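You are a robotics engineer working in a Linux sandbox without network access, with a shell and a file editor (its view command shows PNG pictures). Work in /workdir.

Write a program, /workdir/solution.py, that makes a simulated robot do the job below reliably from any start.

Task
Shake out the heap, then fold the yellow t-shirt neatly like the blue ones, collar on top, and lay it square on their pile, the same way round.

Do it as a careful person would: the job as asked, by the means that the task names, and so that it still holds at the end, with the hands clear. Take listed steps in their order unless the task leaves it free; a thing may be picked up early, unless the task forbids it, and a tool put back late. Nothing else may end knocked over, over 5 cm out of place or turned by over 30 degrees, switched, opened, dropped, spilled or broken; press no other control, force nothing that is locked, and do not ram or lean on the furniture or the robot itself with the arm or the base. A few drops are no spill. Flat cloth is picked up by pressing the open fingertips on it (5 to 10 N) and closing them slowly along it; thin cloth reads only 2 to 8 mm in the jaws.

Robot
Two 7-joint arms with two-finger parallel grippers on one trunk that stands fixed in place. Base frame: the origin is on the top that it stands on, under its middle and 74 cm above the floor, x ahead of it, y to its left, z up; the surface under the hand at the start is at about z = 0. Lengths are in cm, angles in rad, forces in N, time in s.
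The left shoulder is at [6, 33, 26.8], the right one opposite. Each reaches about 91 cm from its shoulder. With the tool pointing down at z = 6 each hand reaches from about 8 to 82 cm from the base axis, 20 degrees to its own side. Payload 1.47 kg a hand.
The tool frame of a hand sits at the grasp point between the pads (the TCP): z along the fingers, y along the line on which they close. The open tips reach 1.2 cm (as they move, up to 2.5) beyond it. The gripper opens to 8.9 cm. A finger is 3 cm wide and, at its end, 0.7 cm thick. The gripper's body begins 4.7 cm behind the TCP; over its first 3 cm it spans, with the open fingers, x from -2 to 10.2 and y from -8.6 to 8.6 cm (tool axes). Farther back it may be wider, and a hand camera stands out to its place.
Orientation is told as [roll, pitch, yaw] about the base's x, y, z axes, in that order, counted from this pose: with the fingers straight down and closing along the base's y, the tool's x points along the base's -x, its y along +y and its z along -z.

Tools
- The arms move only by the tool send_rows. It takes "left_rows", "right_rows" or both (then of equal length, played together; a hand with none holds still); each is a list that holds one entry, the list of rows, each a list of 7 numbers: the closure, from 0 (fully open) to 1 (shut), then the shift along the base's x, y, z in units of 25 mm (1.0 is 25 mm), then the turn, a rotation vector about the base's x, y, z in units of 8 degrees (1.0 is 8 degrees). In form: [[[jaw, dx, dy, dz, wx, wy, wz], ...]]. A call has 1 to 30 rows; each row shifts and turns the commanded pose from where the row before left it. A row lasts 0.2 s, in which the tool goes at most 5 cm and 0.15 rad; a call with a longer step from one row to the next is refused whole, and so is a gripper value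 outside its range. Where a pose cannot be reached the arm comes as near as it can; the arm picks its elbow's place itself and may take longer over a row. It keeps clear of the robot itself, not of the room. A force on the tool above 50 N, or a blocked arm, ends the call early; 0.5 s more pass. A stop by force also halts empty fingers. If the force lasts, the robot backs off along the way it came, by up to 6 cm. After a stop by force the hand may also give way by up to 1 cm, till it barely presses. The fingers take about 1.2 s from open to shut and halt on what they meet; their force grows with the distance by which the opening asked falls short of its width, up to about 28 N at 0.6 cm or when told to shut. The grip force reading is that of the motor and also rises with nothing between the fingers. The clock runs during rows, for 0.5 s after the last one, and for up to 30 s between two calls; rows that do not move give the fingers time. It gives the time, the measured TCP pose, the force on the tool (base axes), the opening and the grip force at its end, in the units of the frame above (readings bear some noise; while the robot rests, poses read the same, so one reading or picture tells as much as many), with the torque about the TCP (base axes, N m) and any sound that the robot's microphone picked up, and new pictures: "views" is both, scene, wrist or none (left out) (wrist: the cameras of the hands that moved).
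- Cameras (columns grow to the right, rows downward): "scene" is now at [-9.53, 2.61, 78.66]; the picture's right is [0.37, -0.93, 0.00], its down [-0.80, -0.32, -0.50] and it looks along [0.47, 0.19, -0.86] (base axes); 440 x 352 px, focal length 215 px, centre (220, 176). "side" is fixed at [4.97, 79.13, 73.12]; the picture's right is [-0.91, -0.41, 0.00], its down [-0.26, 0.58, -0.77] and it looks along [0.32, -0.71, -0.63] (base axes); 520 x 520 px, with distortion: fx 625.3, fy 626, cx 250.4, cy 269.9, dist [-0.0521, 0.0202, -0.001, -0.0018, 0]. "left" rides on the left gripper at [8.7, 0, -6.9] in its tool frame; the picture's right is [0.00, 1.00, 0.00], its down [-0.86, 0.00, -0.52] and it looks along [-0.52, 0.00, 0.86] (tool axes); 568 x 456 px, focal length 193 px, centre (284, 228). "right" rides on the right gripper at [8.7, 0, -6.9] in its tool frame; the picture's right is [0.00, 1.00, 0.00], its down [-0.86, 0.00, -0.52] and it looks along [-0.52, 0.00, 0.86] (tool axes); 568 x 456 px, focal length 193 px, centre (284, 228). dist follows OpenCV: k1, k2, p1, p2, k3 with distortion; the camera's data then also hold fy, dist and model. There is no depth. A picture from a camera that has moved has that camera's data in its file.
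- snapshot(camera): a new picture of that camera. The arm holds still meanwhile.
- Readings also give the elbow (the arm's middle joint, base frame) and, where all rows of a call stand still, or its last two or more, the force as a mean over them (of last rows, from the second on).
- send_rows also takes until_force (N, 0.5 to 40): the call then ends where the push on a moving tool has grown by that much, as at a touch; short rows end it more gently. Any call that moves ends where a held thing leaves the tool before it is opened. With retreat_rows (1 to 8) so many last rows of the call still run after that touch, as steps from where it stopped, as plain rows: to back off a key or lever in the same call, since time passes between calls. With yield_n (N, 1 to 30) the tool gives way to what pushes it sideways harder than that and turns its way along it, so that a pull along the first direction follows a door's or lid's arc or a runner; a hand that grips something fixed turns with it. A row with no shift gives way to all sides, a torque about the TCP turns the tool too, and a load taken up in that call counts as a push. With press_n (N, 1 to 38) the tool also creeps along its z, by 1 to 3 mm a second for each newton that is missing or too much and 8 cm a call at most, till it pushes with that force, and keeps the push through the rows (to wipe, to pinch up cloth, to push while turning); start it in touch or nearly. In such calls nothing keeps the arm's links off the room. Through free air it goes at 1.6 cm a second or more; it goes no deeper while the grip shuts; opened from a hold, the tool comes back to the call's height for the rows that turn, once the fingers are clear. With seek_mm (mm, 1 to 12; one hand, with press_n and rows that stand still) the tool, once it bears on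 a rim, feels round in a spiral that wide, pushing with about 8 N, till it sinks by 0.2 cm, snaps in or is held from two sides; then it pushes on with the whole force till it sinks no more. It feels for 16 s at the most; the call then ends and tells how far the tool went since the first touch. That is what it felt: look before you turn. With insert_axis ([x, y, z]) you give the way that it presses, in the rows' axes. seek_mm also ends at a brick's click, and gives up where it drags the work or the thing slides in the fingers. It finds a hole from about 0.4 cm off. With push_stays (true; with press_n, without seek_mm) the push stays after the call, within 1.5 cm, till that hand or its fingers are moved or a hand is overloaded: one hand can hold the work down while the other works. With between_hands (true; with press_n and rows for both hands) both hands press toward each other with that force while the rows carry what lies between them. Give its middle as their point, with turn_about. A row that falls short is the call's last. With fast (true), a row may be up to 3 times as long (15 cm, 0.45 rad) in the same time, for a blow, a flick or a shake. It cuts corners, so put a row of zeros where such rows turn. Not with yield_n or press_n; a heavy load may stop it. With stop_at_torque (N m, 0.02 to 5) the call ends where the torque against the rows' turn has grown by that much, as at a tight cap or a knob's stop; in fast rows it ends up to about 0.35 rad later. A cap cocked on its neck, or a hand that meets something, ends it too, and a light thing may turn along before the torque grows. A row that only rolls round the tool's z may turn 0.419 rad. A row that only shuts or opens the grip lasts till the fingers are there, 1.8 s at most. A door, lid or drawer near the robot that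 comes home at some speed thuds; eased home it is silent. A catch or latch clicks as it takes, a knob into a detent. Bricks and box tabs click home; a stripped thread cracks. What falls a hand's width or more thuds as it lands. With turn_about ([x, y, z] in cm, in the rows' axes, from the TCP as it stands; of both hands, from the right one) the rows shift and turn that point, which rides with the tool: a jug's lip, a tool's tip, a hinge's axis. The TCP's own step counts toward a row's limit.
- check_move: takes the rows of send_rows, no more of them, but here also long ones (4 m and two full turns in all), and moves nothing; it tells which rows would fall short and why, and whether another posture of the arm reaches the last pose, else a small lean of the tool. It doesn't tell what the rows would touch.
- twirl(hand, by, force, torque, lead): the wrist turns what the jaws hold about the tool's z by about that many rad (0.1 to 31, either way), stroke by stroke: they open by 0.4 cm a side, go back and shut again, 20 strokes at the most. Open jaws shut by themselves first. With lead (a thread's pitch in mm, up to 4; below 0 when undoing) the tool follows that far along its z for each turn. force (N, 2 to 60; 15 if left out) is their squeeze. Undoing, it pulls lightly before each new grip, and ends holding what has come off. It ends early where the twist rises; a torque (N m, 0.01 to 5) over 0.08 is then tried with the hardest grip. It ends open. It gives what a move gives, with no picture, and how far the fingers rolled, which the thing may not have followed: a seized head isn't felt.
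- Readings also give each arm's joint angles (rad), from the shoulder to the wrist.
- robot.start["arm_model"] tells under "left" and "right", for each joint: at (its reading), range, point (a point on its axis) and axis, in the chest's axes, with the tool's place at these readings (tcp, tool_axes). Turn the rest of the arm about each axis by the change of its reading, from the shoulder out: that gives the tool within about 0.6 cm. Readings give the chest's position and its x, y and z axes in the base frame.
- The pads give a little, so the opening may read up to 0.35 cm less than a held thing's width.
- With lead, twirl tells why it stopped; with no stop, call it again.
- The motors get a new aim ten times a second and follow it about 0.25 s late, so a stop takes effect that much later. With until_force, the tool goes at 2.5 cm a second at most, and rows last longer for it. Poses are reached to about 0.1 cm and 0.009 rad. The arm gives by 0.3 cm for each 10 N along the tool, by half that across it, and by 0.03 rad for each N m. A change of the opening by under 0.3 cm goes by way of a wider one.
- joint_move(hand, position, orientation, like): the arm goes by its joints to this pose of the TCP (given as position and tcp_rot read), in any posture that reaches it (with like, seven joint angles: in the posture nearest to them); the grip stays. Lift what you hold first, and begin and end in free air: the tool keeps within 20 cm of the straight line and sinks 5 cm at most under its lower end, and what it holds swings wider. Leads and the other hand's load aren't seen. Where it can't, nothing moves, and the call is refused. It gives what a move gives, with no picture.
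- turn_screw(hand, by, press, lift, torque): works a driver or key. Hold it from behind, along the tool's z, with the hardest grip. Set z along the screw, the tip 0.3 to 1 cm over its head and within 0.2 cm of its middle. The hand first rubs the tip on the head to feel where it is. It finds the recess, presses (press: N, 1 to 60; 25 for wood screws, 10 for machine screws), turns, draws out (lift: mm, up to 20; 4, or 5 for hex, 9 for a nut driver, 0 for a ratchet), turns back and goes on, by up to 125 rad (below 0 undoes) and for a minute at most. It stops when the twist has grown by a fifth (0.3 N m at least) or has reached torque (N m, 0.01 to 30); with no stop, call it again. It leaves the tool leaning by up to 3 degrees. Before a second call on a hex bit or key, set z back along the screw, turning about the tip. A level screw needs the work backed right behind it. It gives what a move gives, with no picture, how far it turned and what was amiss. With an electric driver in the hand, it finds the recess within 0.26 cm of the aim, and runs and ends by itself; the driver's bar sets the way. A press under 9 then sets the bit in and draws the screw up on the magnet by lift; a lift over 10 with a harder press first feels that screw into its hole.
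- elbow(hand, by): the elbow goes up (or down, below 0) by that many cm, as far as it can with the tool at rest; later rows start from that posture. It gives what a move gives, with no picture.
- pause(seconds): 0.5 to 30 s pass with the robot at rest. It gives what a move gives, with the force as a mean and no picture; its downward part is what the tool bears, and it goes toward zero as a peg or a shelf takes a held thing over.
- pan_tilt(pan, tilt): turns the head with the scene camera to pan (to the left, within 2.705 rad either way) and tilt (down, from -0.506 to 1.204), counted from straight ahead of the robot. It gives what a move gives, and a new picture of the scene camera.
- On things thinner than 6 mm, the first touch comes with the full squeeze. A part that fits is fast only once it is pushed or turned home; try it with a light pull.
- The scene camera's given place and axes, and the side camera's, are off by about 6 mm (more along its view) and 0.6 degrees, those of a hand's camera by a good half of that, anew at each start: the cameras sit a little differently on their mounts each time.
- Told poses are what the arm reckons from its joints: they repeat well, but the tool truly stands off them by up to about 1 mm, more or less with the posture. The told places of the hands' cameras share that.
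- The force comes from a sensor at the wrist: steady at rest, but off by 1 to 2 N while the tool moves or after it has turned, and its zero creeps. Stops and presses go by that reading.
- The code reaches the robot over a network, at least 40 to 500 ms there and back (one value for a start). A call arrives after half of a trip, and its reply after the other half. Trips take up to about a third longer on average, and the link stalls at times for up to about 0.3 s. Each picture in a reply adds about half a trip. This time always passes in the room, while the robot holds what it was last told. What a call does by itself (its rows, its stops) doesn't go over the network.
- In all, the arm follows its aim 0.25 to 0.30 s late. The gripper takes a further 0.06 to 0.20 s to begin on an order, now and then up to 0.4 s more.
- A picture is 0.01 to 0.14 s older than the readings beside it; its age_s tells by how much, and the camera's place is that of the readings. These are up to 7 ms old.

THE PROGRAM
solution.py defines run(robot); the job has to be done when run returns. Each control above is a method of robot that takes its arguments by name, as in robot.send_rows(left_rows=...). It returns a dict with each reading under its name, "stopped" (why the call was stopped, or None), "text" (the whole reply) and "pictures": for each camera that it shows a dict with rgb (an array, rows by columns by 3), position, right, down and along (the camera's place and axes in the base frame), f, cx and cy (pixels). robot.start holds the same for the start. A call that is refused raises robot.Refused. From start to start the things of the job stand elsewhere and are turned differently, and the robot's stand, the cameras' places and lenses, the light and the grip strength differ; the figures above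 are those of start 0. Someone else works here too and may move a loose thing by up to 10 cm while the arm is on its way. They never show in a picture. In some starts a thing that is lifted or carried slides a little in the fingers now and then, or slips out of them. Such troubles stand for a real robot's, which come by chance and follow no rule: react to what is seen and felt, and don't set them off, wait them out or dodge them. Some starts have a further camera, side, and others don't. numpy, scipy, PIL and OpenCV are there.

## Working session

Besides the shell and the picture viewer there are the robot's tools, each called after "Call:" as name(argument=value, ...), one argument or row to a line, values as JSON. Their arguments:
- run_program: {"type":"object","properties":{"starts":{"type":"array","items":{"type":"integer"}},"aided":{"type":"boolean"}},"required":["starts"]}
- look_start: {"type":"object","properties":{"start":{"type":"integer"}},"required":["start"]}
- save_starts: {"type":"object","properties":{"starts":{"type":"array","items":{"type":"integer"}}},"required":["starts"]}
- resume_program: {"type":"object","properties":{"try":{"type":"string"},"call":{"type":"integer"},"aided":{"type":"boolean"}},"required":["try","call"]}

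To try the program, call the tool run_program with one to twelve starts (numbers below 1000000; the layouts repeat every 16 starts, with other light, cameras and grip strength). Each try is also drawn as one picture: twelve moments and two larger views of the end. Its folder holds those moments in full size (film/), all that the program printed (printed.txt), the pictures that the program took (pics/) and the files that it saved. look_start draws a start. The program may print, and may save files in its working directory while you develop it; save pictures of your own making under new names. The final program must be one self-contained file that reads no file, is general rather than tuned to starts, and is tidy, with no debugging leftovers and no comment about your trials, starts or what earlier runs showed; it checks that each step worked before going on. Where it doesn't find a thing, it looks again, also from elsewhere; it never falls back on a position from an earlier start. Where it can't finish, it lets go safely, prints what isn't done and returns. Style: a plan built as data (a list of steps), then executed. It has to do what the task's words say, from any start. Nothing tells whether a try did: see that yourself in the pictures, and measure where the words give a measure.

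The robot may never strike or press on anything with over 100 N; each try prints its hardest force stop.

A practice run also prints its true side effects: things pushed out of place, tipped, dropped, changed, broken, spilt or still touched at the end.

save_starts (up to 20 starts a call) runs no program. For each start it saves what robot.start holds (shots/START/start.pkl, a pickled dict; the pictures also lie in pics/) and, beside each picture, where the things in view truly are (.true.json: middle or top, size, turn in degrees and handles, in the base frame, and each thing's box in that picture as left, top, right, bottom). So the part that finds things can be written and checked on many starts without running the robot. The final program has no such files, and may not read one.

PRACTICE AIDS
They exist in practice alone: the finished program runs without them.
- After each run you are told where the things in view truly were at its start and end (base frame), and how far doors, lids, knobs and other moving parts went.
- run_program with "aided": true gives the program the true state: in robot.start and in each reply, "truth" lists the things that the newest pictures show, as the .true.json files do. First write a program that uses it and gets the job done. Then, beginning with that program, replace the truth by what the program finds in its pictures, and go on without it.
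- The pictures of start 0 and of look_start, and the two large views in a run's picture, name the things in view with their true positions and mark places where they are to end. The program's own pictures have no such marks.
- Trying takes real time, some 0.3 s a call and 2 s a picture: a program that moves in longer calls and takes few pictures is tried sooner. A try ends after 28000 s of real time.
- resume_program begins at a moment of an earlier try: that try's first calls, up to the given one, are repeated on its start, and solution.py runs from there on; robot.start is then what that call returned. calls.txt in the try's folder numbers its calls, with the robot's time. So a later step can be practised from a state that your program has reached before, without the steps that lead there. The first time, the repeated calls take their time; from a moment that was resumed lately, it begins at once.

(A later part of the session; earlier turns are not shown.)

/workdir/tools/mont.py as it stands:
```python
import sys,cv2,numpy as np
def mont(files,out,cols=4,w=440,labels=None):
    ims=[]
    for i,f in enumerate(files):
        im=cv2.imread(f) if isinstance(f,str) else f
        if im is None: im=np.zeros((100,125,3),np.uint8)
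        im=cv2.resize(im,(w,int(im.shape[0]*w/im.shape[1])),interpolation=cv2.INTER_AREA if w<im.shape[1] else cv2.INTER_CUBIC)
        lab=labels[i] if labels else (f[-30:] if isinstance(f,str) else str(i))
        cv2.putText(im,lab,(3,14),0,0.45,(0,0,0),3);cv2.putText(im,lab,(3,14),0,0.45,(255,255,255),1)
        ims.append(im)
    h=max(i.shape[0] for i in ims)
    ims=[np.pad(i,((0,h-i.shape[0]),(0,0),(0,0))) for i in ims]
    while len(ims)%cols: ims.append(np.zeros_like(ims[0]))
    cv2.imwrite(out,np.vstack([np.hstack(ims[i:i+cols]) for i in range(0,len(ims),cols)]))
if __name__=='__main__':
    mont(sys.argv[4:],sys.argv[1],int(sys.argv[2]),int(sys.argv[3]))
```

```bash
cd /workdir; cat > tools/sheet.py <<'E'
import sys,glob,re; sys.path.insert(0,'/workdir/tools')
from mont import mont
# sheet.py RUN 'pattern,pattern' width [starts]
run=sys.argv[1]; pats=sys.argv[2].split(','); w=int(sys.argv[3]); cols=int(sys.argv[4]) if len(sys.argv)>4 else len(pats)
ds=sorted(glob.glob(f'/workdir/runs/{run}_start*'),key=lambda d:int(d.split('start')[1]))
if len(sys.argv)>5: ds=[d for d in ds if d.split('start')[1] in sys.argv[5].split(',')]
fs=[];ls=[]
for d in ds:
    for p in pats:
        every=p.endswith('+'); p=p.rstrip('+')
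        g=sorted(glob.glob(f'{d}/v*{p}.jpg'))
        for f in (g if every else g[-1:] or ['none']): fs.append(f); ls.append(d.split('start')[1]+' '+f.split('/')[-1][1:-4])
mont(fs,'/workdir/view/a.png',cols,w,ls)
E
python3 tools/sheet.py 007 heap,line,diag,flat 245 8; for d in runs/007*; do echo $d $(grep -h -E "stretched|area|short" $d/log.txt | cut -c1-40); tail -3 $d/log.txt | grep '#' | cut -c1-20; done
```

```text
runs/007_start0 short left 1.7 0.0 [38. 62. 44.] short right 2.0 0.01 [38. 7.6 44. ] stretched 50.920520421535365 short left 10.4 0.0 [38.4 60.4 44.2] tim short right 4.5 0.01 [38.2 9.5 44.1] ti short left 45.4 0.0 [22. 59.9 4. ] tim short right 44.1 0.0 [22. 9.9 4. ] ti short left 2.0 0.01 [38. 64.3 44. ] short right 1.9 0.01 [38. 5.3 44. ] stretched 55.21005796048398 short left 10.5 0.0 [37.9 62.4 44.1] tim short right 6.6 0.0 [37.9 7.2 44.2] tim short left 49.8 0.0 [22. 62. 4.] time_s short right 47.4 0.0 [22. 7.6 4. ] ti area 611.1875
  #29 r657 t102.4  L
runs/007_start1 stretched 47.15773948711718 short left 1.8 0.01 [22. 37.9 4. ] tim short left 1.9 0.01 [38. 34.4 44. ] tim short right 1.2 0.0 [38. -4.8 44. ] tim short left 1.2 0.0 [38.3 40.5 46. ] short right 1.2 0.0 [ 37.8 -10.8 45.1] stretched 48.95041266424625 area 1050.1875
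  #28 r726 t109.1  L
runs/007_start11 short left 62.2 0.48 [42. 20.8 8. ] ti
  #9 r185 t34.9  L[4
runs/007_start12 short left 19.3 1.1 [20.6 29. 5.5] tim short left 22.6 0.0 [20.1 30.5 2.1] tim short left 6.1 0.95 [38.5 64.1 40.5] tim short right 9.5 0.24 [35.9 26.2 39.8] ti short left 8.8 1.36 [38. 63.8 44. ] tim short right 14.0 0.37 [38. 25.8 44. ] t stretched 50.35612206675748 short left 40.8 0.0 [22. 69.9 4. ] tim short right 34.3 0.01 [22. 21.7 4. ] t short left 18.7 0.9 [24.9 31.6 5.5] tim short right 18.9 1.11 [43.6 11.9 5.5] t short left 21.4 0.0 [26.7 36.4 2.1] tim short right 15.6 0.0 [38.5 3.3 2.1] ti short left 9.8 0.04 [38. 56.4 44. ] tim short right 14.6 0.32 [38. 33.2 44. ] t stretched 40.65711081040794 short left 10.5 0.0 [32.7 54.8 40.1] tim short right 6.4 0.0 [39.1 14.9 35.8] tim short left 45.2 0.0 [22. 54.1 4. ] tim short right 41.0 0.0 [22. 15.4 4. ] ti area 416.0625
  #29 r361 t99.0  L[
runs/007_start13 short left 63.2 0.32 [42. 30.8 8. ] ti short right 4.4 0.0 [ 40. -13.2 26. ] short right 35.4 2.04 [58.2 2.1 5.5] t short right 0.3 0.01 [ 38.5 -17. 2.1] short left 32.9 2.63 [38. 18.7 44. ] ti short right 41.4 0.01 [38. 0.9 44. ] t short left 5.9 0.0 [ 42.3 -11.8 60.3] t short right 5.4 0.0 [ 38. -17.6 0.7] stretched 48.662117709775025 short right 10.5 0.0 [ 38.4 -17. 6.1] short left 50.0 0.0 [ 22. -12.7 4. ] short right 33.4 0.0 [ 22. -16.5 4. ] short left 8.2 1.27 [31.1 8.4 44.2] tim short right 9.3 0.0 [ 29.5 -31.2 40.5] short left 9.8 1.54 [30. 9.8 44. ] tim short right 10.6 0.0 [ 28. -32.2 42. ] short left 48.9 1.52 [ 59.3 -15.2 5.5] short right 29.8 2.02 [ 34.9 -18.4 5.5 short left 1.7 0.0 [38. 26.1 44. ] time stretched 30.887252142959177 short right 10.4 0.01 [38. -6.5 44. ] t short left 43.0 0.0 [22. 23.9 4. ] tim short right 49.9 0.01 [22.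 -5.9 4. ] t short left 16.7 1.58 [30. 9.8 44. ] ti short right 32.4 3.0 [ 28. -32.2 42. ] area 61.125
  #29 r448 t91.9  L[
runs/007_start15 stretched 46.375412278810565 short left 1.3 0.0 [38. 49.7 44. ] short right 1.7 0.01 [38. -0.1 44. ] stretched 46.72031892014437 short left 49.5 0.0 [22. 47.9 4. ] tim short right 48.9 0.01 [22. 2.2 4. ] t area 518.3125
  #28 r794 t118.8  L
runs/007_start2 short left 63.3 0.31 [42. 30.8 8. ] ti short right 4.7 0.0 [ 40. -13.2 26. ] short right 37.4 2.02 [61.4 1.9 5.5] t short left 34.2 2.59 [38. 20. 44.] time_ short right 41.2 0.0 [38. -0.4 44. ] ti short left 5.9 0.0 [ 42. -11.8 60.2] t short right 5.5 0.0 [ 38. -17.8 0.5] stretched 48.8068909069201 short right 10.4 0.0 [ 38.4 -17.3 5.9] short left 48.9 0.0 [ 22. -12.8 4. ] short right 33.4 0.0 [ 22. -16.8 4. ] short left 9.4 1.41 [30.6 9.1 44.1] tim short right 10.8 0.01 [ 28.8 -31.7 41.2 short left 10.2 1.55 [30. 9.8 44. ] ti short right 10.8 0.01 [ 28. -32.2 42. short left 45.0 1.18 [ 55.4 -10.7 5.5] short right 29.1 1.89 [ 36.8 -19.6 5.5 stretched 28.608534698971916 short right 10.5 0.0 [38. -4.5 44. ] ti short left 43.1 0.01 [22. 23.6 4. ] ti short right 49.9 0.01 [22. -4. 4.] time short left 16.5 1.58 [30. 9.8 44. ] ti short right 33.9 3.0 [ 28. -32.2 42. ] area 66.375
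  #29 r381 t87.4  L[
runs/007_start3 short left 63.3 0.32 [42. 30.8 8. ] ti short right 4.7 0.0 [ 40. -13.2 26. ] short right 38.1 2.04 [62.7 1.8 5.5] t short left 34.6 2.54 [38. 20.5 44. ] ti short right 40.9 0.01 [38. -0.9 44. ] t short left 5.8 0.0 [ 42.1 -11.8 60.2] t short right 5.5 0.0 [ 38. -17.6 0.5] stretched 48.90621637379036 short right 10.4 0.0 [ 38.4 -17.2 5.9] short left 50.7 0.02 [ 22. -12.8 4. ] short right 30.4 0.01 [ 22. -16.6 4. short left 9.3 1.42 [30.5 9.1 44.2] tim short right 11.6 0.01 [ 28.7 -31.7 41.1 short left 10.1 1.55 [30. 9.8 44. ] ti short right 11.6 0.0 [ 28. -32.2 42. ] short left 45.6 0.74 [54.6 -7.7 5.5] ti short right 30.7 1.32 [33.7 -9.7 5.5] t stretched 29.007340716526222 short right 10.5 0.0 [38. -4.7 44. ] ti short left 43.0 0.0 [22. 23.8 4. ] tim short right 49.9 0.0 [22. -4.2 4. ] ti short left 16.5 1.57 [30. 9.8 44. ] ti short right 33.7 3.01 [ 28. -32.2 42. area 94.375
  #29 r412 t83.2  L[
runs/007_start5 short left 63.5 0.32 [42. 30.8 8. ] ti short right 4.7 0.0 [ 40. -13.2 26. ] short right 36.5 2.0 [60.4 1.6 5.5] ti short right 0.4 0.01 [ 38.5 -17.2 2.1] short left 32.7 2.46 [38.1 18.5 44.6] ti short right 39.7 0.01 [38. -0.6 42.9] t short left 32.7 2.46 [38. 19.6 44. ] ti short right 39.7 0.01 [38. -0. 44.] time short left 4.9 0.0 [ 41.8 -10.6 59.9] t short right 4.5 0.0 [ 38. -17.4 2. ] stretched 49.00631183837446 short right 10.5 0.0 [ 38.4 -16.8 6.4] short left 49.6 0.0 [ 22. -11.6 4. ] short right 33.5 0.0 [ 22. -16.3 4. ] short left 10.2 1.56 [30. 9.8 44. ] ti short right 12.6 0.01 [ 28. -32.2 42. short left 45.2 0.91 [56.2 -8.2 5.5] ti short right 28.7 2.21 [ 37.4 -17.6 5.5 short left 0.4 0.01 [36.3 1.8 2.5] short right 0.4 0.01 [ 36.3 -26.3 2.5] stretched 28.9704118834158 short right 10.4 0.01 [38. -4.7 44. ] t short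 left 43.0 0.0 [22. 23.8 4. ] tim short right 49.9 0.0 [22. -4.2 4. ] ti short left 16.5 1.57 [30. 9.8 44. ] ti short right 33.7 3.0 [ 28. -32.2 42. ] area 85.1875
  #29 r413 t86.2  L[
runs/007_start7 short left 62.5 0.4 [42. 25.8 8. ] tim short left 31.0 2.41 [38. 14.7 44. ] ti short right 44.6 2.05 [38. -5.1 44. ] t short left 5.7 0.01 [ 38.9 -14.5 62.3] short right 5.5 0.0 [63.9 -0.1 1. ] tim stretched 56.57275492673129 short left 0.2 0.0 [ 40.9 -13.3 57.1] short right 3.1 0.05 [61.9 -1.2 6. ] short left 49.0 0.01 [ 22. -13.7 4. ] short right 41.8 0.0 [22. -0.7 4. ] short left 22.2 2.84 [30. 4.8 44. ] ti short right 48.6 1.85 [ 28. -37.2 42. short left 40.5 2.08 [ 54.8 -17.9 5.5] short right 33.9 0.58 [ 39.8 -29. 5.5 short left 38.5 0.01 [ 45.8 -11.3 2.1] short right 17.2 0.0 [57.5 -4.6 2.1] ti short left 21.7 2.48 [39. 9.2 44.6] ti short right 25.1 1.13 [40.4 -2.8 42. ] t short left 24.0 2.07 [38. 12.1 44. ] ti short right 28.3 1.29 [38. -2.5 44. ] t stretched 35.24839994494245 short left 5.6 0.01 [ 42.5 -12.1 47.5] short right 4.2 0.05 [60.5 -3.1 18.7] short left 51.1 0.0 [ 22. -12.6 4. ] short right 45.6 0.02 [22. -2. 4.] short left 24.1 2.92 [30. 4.8 44. ] ti short right 48.9 1.73 [ 28. -37.2 42. area 340.0625
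  #29 r404 t82.3  L[
runs/007_start8 short left 9.5 1.36 [38.3 64.8 42.1] tim short right 13.0 0.08 [38.8 24.7 41.8] t short left 9.5 1.36 [38. 64.8 44. ] tim short right 14.1 0.09 [38. 24.8 44. ] t stretched 53.71594659120179 short left 10.4 0.01 [39.1 71. 35.2] ti short right 6.8 0.0 [42.6 17.6 30.1] tim short left 43.8 0.0 [22. 70.4 4. ] tim short right 39.2 0.0 [22. 18.1 4. ] ti short left 6.5 0.0 [57.1 74.8 5.5] time short right 9.0 0.09 [43.5 44.7 5.5] ti short left 0.8 0.01 [57.1 74.6 2.1] short right 1.4 0.01 [42.6 41.2 2.1] short left 31.5 0.58 [38. 59.3 44. ] ti short right 27.2 1.37 [38. 30.3 44. ] t stretched 46.32411105913743 short left 5.9 0.01 [54.6 76.8 18.9] tim short right 10.4 0.0 [39.6 33. 18.2] ti short left 42.0 0.0 [22. 76.2 4. ] tim short right 33.2 0.0 [22. 33.6 4. ] ti area 576.1875
  #29 r711 t127.9  L
runs/007_start9 short left 0.1 0.01 [38. 38.3 44. ] short right 0.2 0.0 [38. -8.7 44. ] stretched 46.940780777486005 short left 0.7 0.0 [22. 37.8 4. ] short left 6.3 0.01 [20.1 36.2 5.5] tim short right 3.4 0.0 [51.7 5.7 5.5] tim short left 7.2 0.0 [20.1 36.4 2.1] time short right 4.5 0.0 [51.7 5.6 2.1] tim stretched 51.9474395991525 area 1015.9375
  #28 r647 t111.6  L[ WARN:0@0.102] global loadsave.cpp:275 findDecoder imread_('none'): can't open/read file: check file path/integrity
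[ WARN:0@0.102] global loadsave.cpp:275 findDecoder imread_('none'): can't open/read file: check file path/integrity
[ WARN:0@0.102] global loadsave.cpp:275 findDecoder imread_('none'): can't open/read file: check file path/integrity
```

View /workdir/view/a.png

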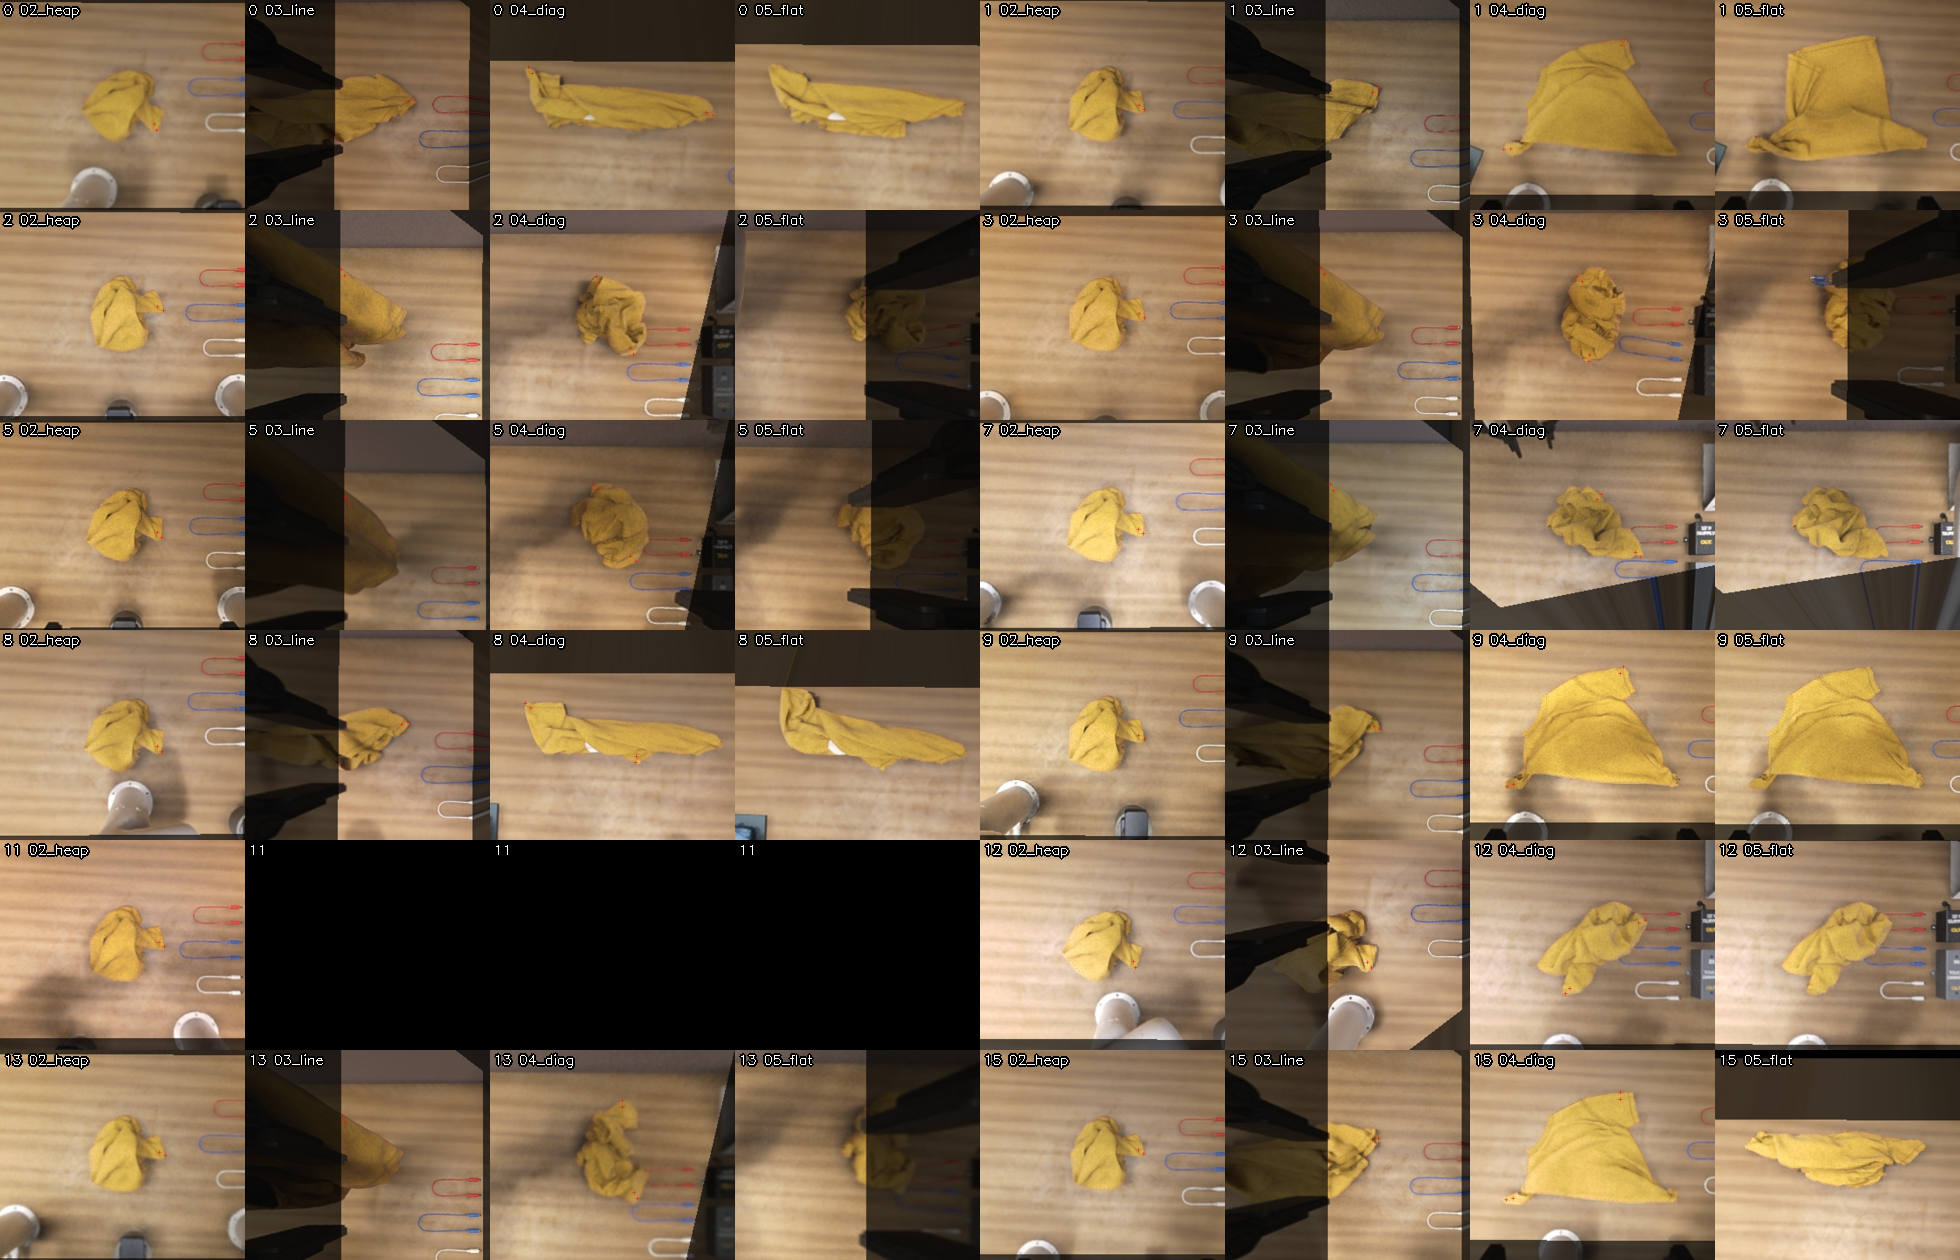

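```bash
cd /workdir; cut -c1-190 runs/007_start1/log.txt | grep -v -E "^(left|right|time)_" | grep -v "^ *T " | sed 's/F\[0.0 0.0 0.0\]//' | head -44; grep -h "^{" runs/007*/log.txt | grep -E "board" | cut -c1-120;  python3 tools/sheet.py 007 wide 320 6
```

```text
  #1 r5 t6.7  L[29.0 30.1 43.0] F[-3.6 2.8 2.7] o8.89 j7 -0.4 ez50 R[30.2 -15.0 40.3] F[-1.2 0.4 2.1] o8.89 j7 1.5 ez54
  #2 r8 t8.4  L[28.1 32.1 44.1] F[-3.7 2.8 2.9] o8.89 j7 -0.0 ez48 R[27.9 -14.9 42.2] F[-0.8 0.2 1.6] o8.89 j7 2.2 ez54
{'name': 'blue link lead', 'centre': [29.8, -20.0, 0.2], 'corners': [[28.3, -14.2, 0.2], [27.6, -27.3, 0.6], [32.0, -27.3, 0.6], [31.4, -14.2, 0.2]], 'top_z': 0.6}
  #3 r11 t10.8  L[23.8 3.2 44.0] F[-3.7 3.2 2.9] o8.89 j7 0.5 ez50 R[27.9 -38.8 42.1] F[-0.9 0.6 1.6] o8.89 j7 1.7 ez50
  #4 r18 t15.4  L[31.3 -3.1 5.5] F[-1.7 1.4 1.4] o4.44 j7 -1.0 ez54 R[27.9 -38.7 42.1] F[-1.0 0.2 1.6] o8.89 j7 1.7 ez50
  #5 r27 t16.7  L[31.4 -3.2 2.6] F[-3.0 4.3 13.6] o4.51 j7 -0.9 ez53 R[27.9 -38.7 42.1] F[-1.0 0.4 1.5] o8.89 j7 1.7 ez50
  #6 r67 t20.1  L[31.4 -3.2 2.8] F[-2.4 1.2 7.9] o0.73 j7 -0.9 ez53 R[27.9 -38.7 42.1] F[-1.0 0.2 1.7] o8.89 j7 1.7 ez50
  #7 r108 t23.6  L[40.1 1.9 60.0] F[-1.1 1.4 -0.3] o0.73 j7 -1.6 ez56 R[27.9 -38.7 42.1] F[-1.0 0.3 1.4] o8.89 j7 1.7 ez50
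  #8 r131 t25.9  L[40.1 1.9 60.0] F[-1.5 1.3 -0.7] o0.73 j7 -1.6 ez56 R[27.9 -38.8 42.1] F[-1.0 0.2 1.4] o8.89 j7 1.7 ez50
  #9 r182 t30.7  L[42.1 36.0 8.0] F[-1.7 1.1 1.3] o0.73 j7 -2.3 ez56 R[27.9 -38.7 42.1] F[-1.0 0.3 1.3] o8.89 j7 1.7 ez50
  #10 r204 t33.1  L[42.2 36.0 8.1] F[-1.7 1.2 1.3] o0.73 j7 -2.3 ez56 R[39.9 -8.1 26.1] F[-1.3 0.3 1.3] o4.44 j7 2.2 ez57
  #11 r222 t35.3  L[42.2 35.9 8.1] F[-1.8 1.2 1.2] o0.73 j7 -2.3 ez56 R[48.7 -2.7 5.6] F[-1.2 0.3 1.7] o4.44 j7 1.7 ez51
  #12 r233 t36.6  L[42.2 35.9 8.1] F[-1.7 1.1 1.3] o0.73 j7 -2.3 ez56 R[48.8 -2.6 2.7] F[-1.7 -0.1 8.8] o4.48 j7 1.7 ez50
  #13 r270 t39.8  L[42.2 35.9 8.1] F[-1.8 1.3 1.2] o0.73 j7 -2.3 ez56 R[48.8 -2.6 2.8] F[-1.2 0.5 5.8] o0.38 j7 1.7 ez50
  #14 r350 t46.3  L[38.0 32.5 44.0] F[-2.7 2.1 2.1] o0.66 j7 1.1 ez52 R[37.9 -2.7 44.0] F[-1.2 0.6 1.0] o0.38 j7 2.3 ez56
  #15 r395 t51.0  L[38.1 38.4 44.1] F[-0.1 -0.5 -0.6] o0.66 j7 1.0 ez53 R[37.9 -8.7 44.1] F[0.1 0.7 -0.3] o0.38 j7 2.2 ez57
stretched 47.15773948711718
  #16 r427 t53.6  L[38.1 38.4 44.1] F[0.0 -0.4 -0.3] o0.63 j7 1.0 ez53 R[37.9 -8.7 44.0] F[-0.1 0.6 -0.3] o0.38 j7 2.2 ez57
short left 1.8 0.01 [22.  37.9  4. ] time_s: 59.9
  #17 r479 t59.9  L[23.4 37.9 5.1] F[0.2 -0.1 0.1] o0.66 j7 2.0 ez41 R[21.9 -8.2 4.1] F[0.3 0.1 0.1] o0.38 j7 2.5 ez57
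  #18 r487 t61.3  L[23.4 37.9 5.1] F[-0.1 0.3 0.2] o4.48 j7 2.0 ez41 R[21.9 -8.2 4.1] F[0.3 -0.1 0.1] o4.41 j7 2.5 ez57
  #19 r497 t65.0  L[30.1 14.8 44.0] F[-1.2 1.0 0.2] o8.89 j7 1.1 ez52 R[27.9 -27.2 42.0] F[-0.2 -0.7 -0.2] o8.89 j7 2.1 ez51
  #20 r501 t68.8  L[22.3 38.3 5.5] F[0.0 -0.1 -0.1] o4.48 j7 2.1 ez24 R[51.7 6.8 5.5] F[-0.6 0.3 0.2] o4.48 j7 1.2 ez47
  #21 r505 t69.8  L[22.4 38.3 4.0] F[0.0 0.2 -0.1] o4.48 j7 2.2 ez15 R[51.7 6.8 3.3] F[-0.3 -0.2 0.9] o4.48 j7 1.2 ez46
  #22 r588 t87.1  L[22.4 38.3 4.3] F[-0.1 -0.1 -0.2] o0.45 j7 2.1 ez23 R[51.7 6.8 3.6] F[-0.6 0.1 0.8] o0.32 j7 1.2 ez46
short left 1.9 0.01 [38.  34.4 44. ] time_s: 90.8
short right 1.2 0.0 [38.  -4.8 44. ] time_s: 90.8
  #23 r617 t90.8  L[38.2 34.5 45.9] F[-0.2 0.0 -0.4] o0.45 j7 2.2 ez50 R[37.9 -4.8 45.2] F[0.1 -0.1 -0.2] o0.32 j7 2.3 ez56
short left 1.2 0.0 [38.3 40.5 46. ] 
short right 1.2 0.0 [ 37.8 -10.8  45.1] 
  #24 r646 t95.0 stopped in row 18 (right hand): the force on the tool changed by as much as was asked; the commanded pose now lies on the row's line, as far along as the tool got L[38.2 39.
stretched 48.95041266424625
  #25 r670 t97.7  L[38.3 39.3 46.0] F[-0.1 -1.2 -0.4] o0.45 j7 2.1 ez50 R[37.9 -9.6 45.0] F[-0.1 1.1 -0.3] o0.32 j7 2.3 ez56
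  #26 r707 t103.0  L[22.1 38.9 4.0] F[-0.1 -0.6 -0.1] o0.49 j7 2.0 ez15 R[22.0 -9.1 4.0] F[-0.1 0.5 0.2] o0.32 j7 2.6 ez57
  #27 r718 t105.4  L[22.2 38.8 4.0]  o4.48 j7 2.0 ez15 R[22.0 -9.1 4.0] F[-0.1 0.1 -0.1] o4.41 j7 2.6 ez57
  #28 r726 t109.1  L[30.1 14.7 44.0] F[-1.2 0.8 0.6] o8.89 j7 1.3 ez49 R[28.0 -27.2 42.0] F[-0.3 -0.2 -0.3] o8.89 j7 2.2 ez50
area 1050.1875
```

View /workdir/view/a.png

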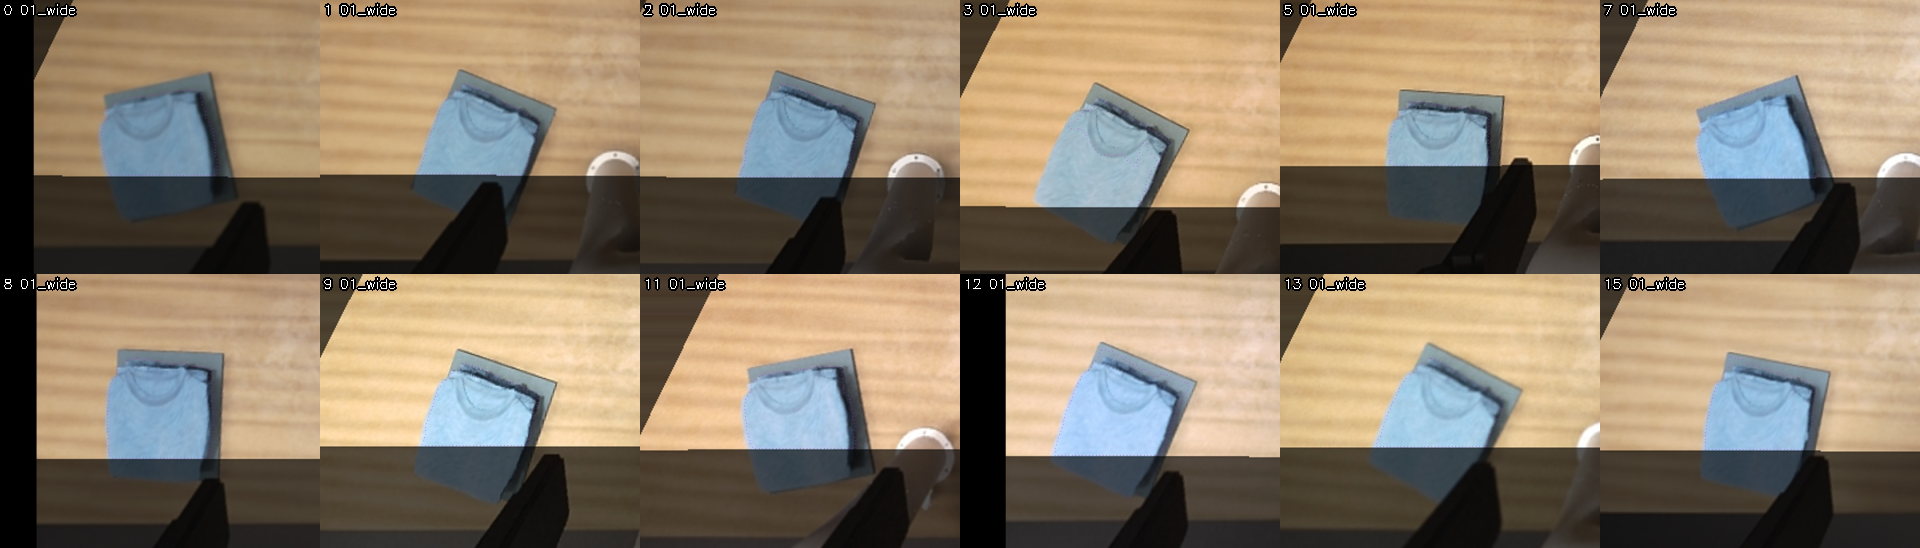

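```bash
cd /workdir; ls runs/007_start1/pics | grep png | tr '\n' ' '; cat runs/007_start1/calls.txt | tail -2; python3 tools/mont.py view/a.png 3 620 runs/007_start1/v04_diag.jpg runs/007_start1/v05_flat.jpg runs/007_start15/v04_diag.jpg $(ls runs/007_start1/pics/*scene.png | tail -3)
```

```text
000_left.png 000_right.png 000_scene.png 000_side.png 003_left.png 003_right.png 004_left.png 004_right.png 011_scene.png 013_right.png 013_scene.png 021_left.png 021_right.png 021_scene.png 025_left.png 025_right.png 034_left.png 034_right.png 034_scene.png 038_left.png 038_right.png 27 105.4 s send_rows
28 109.1 s send_rows
```

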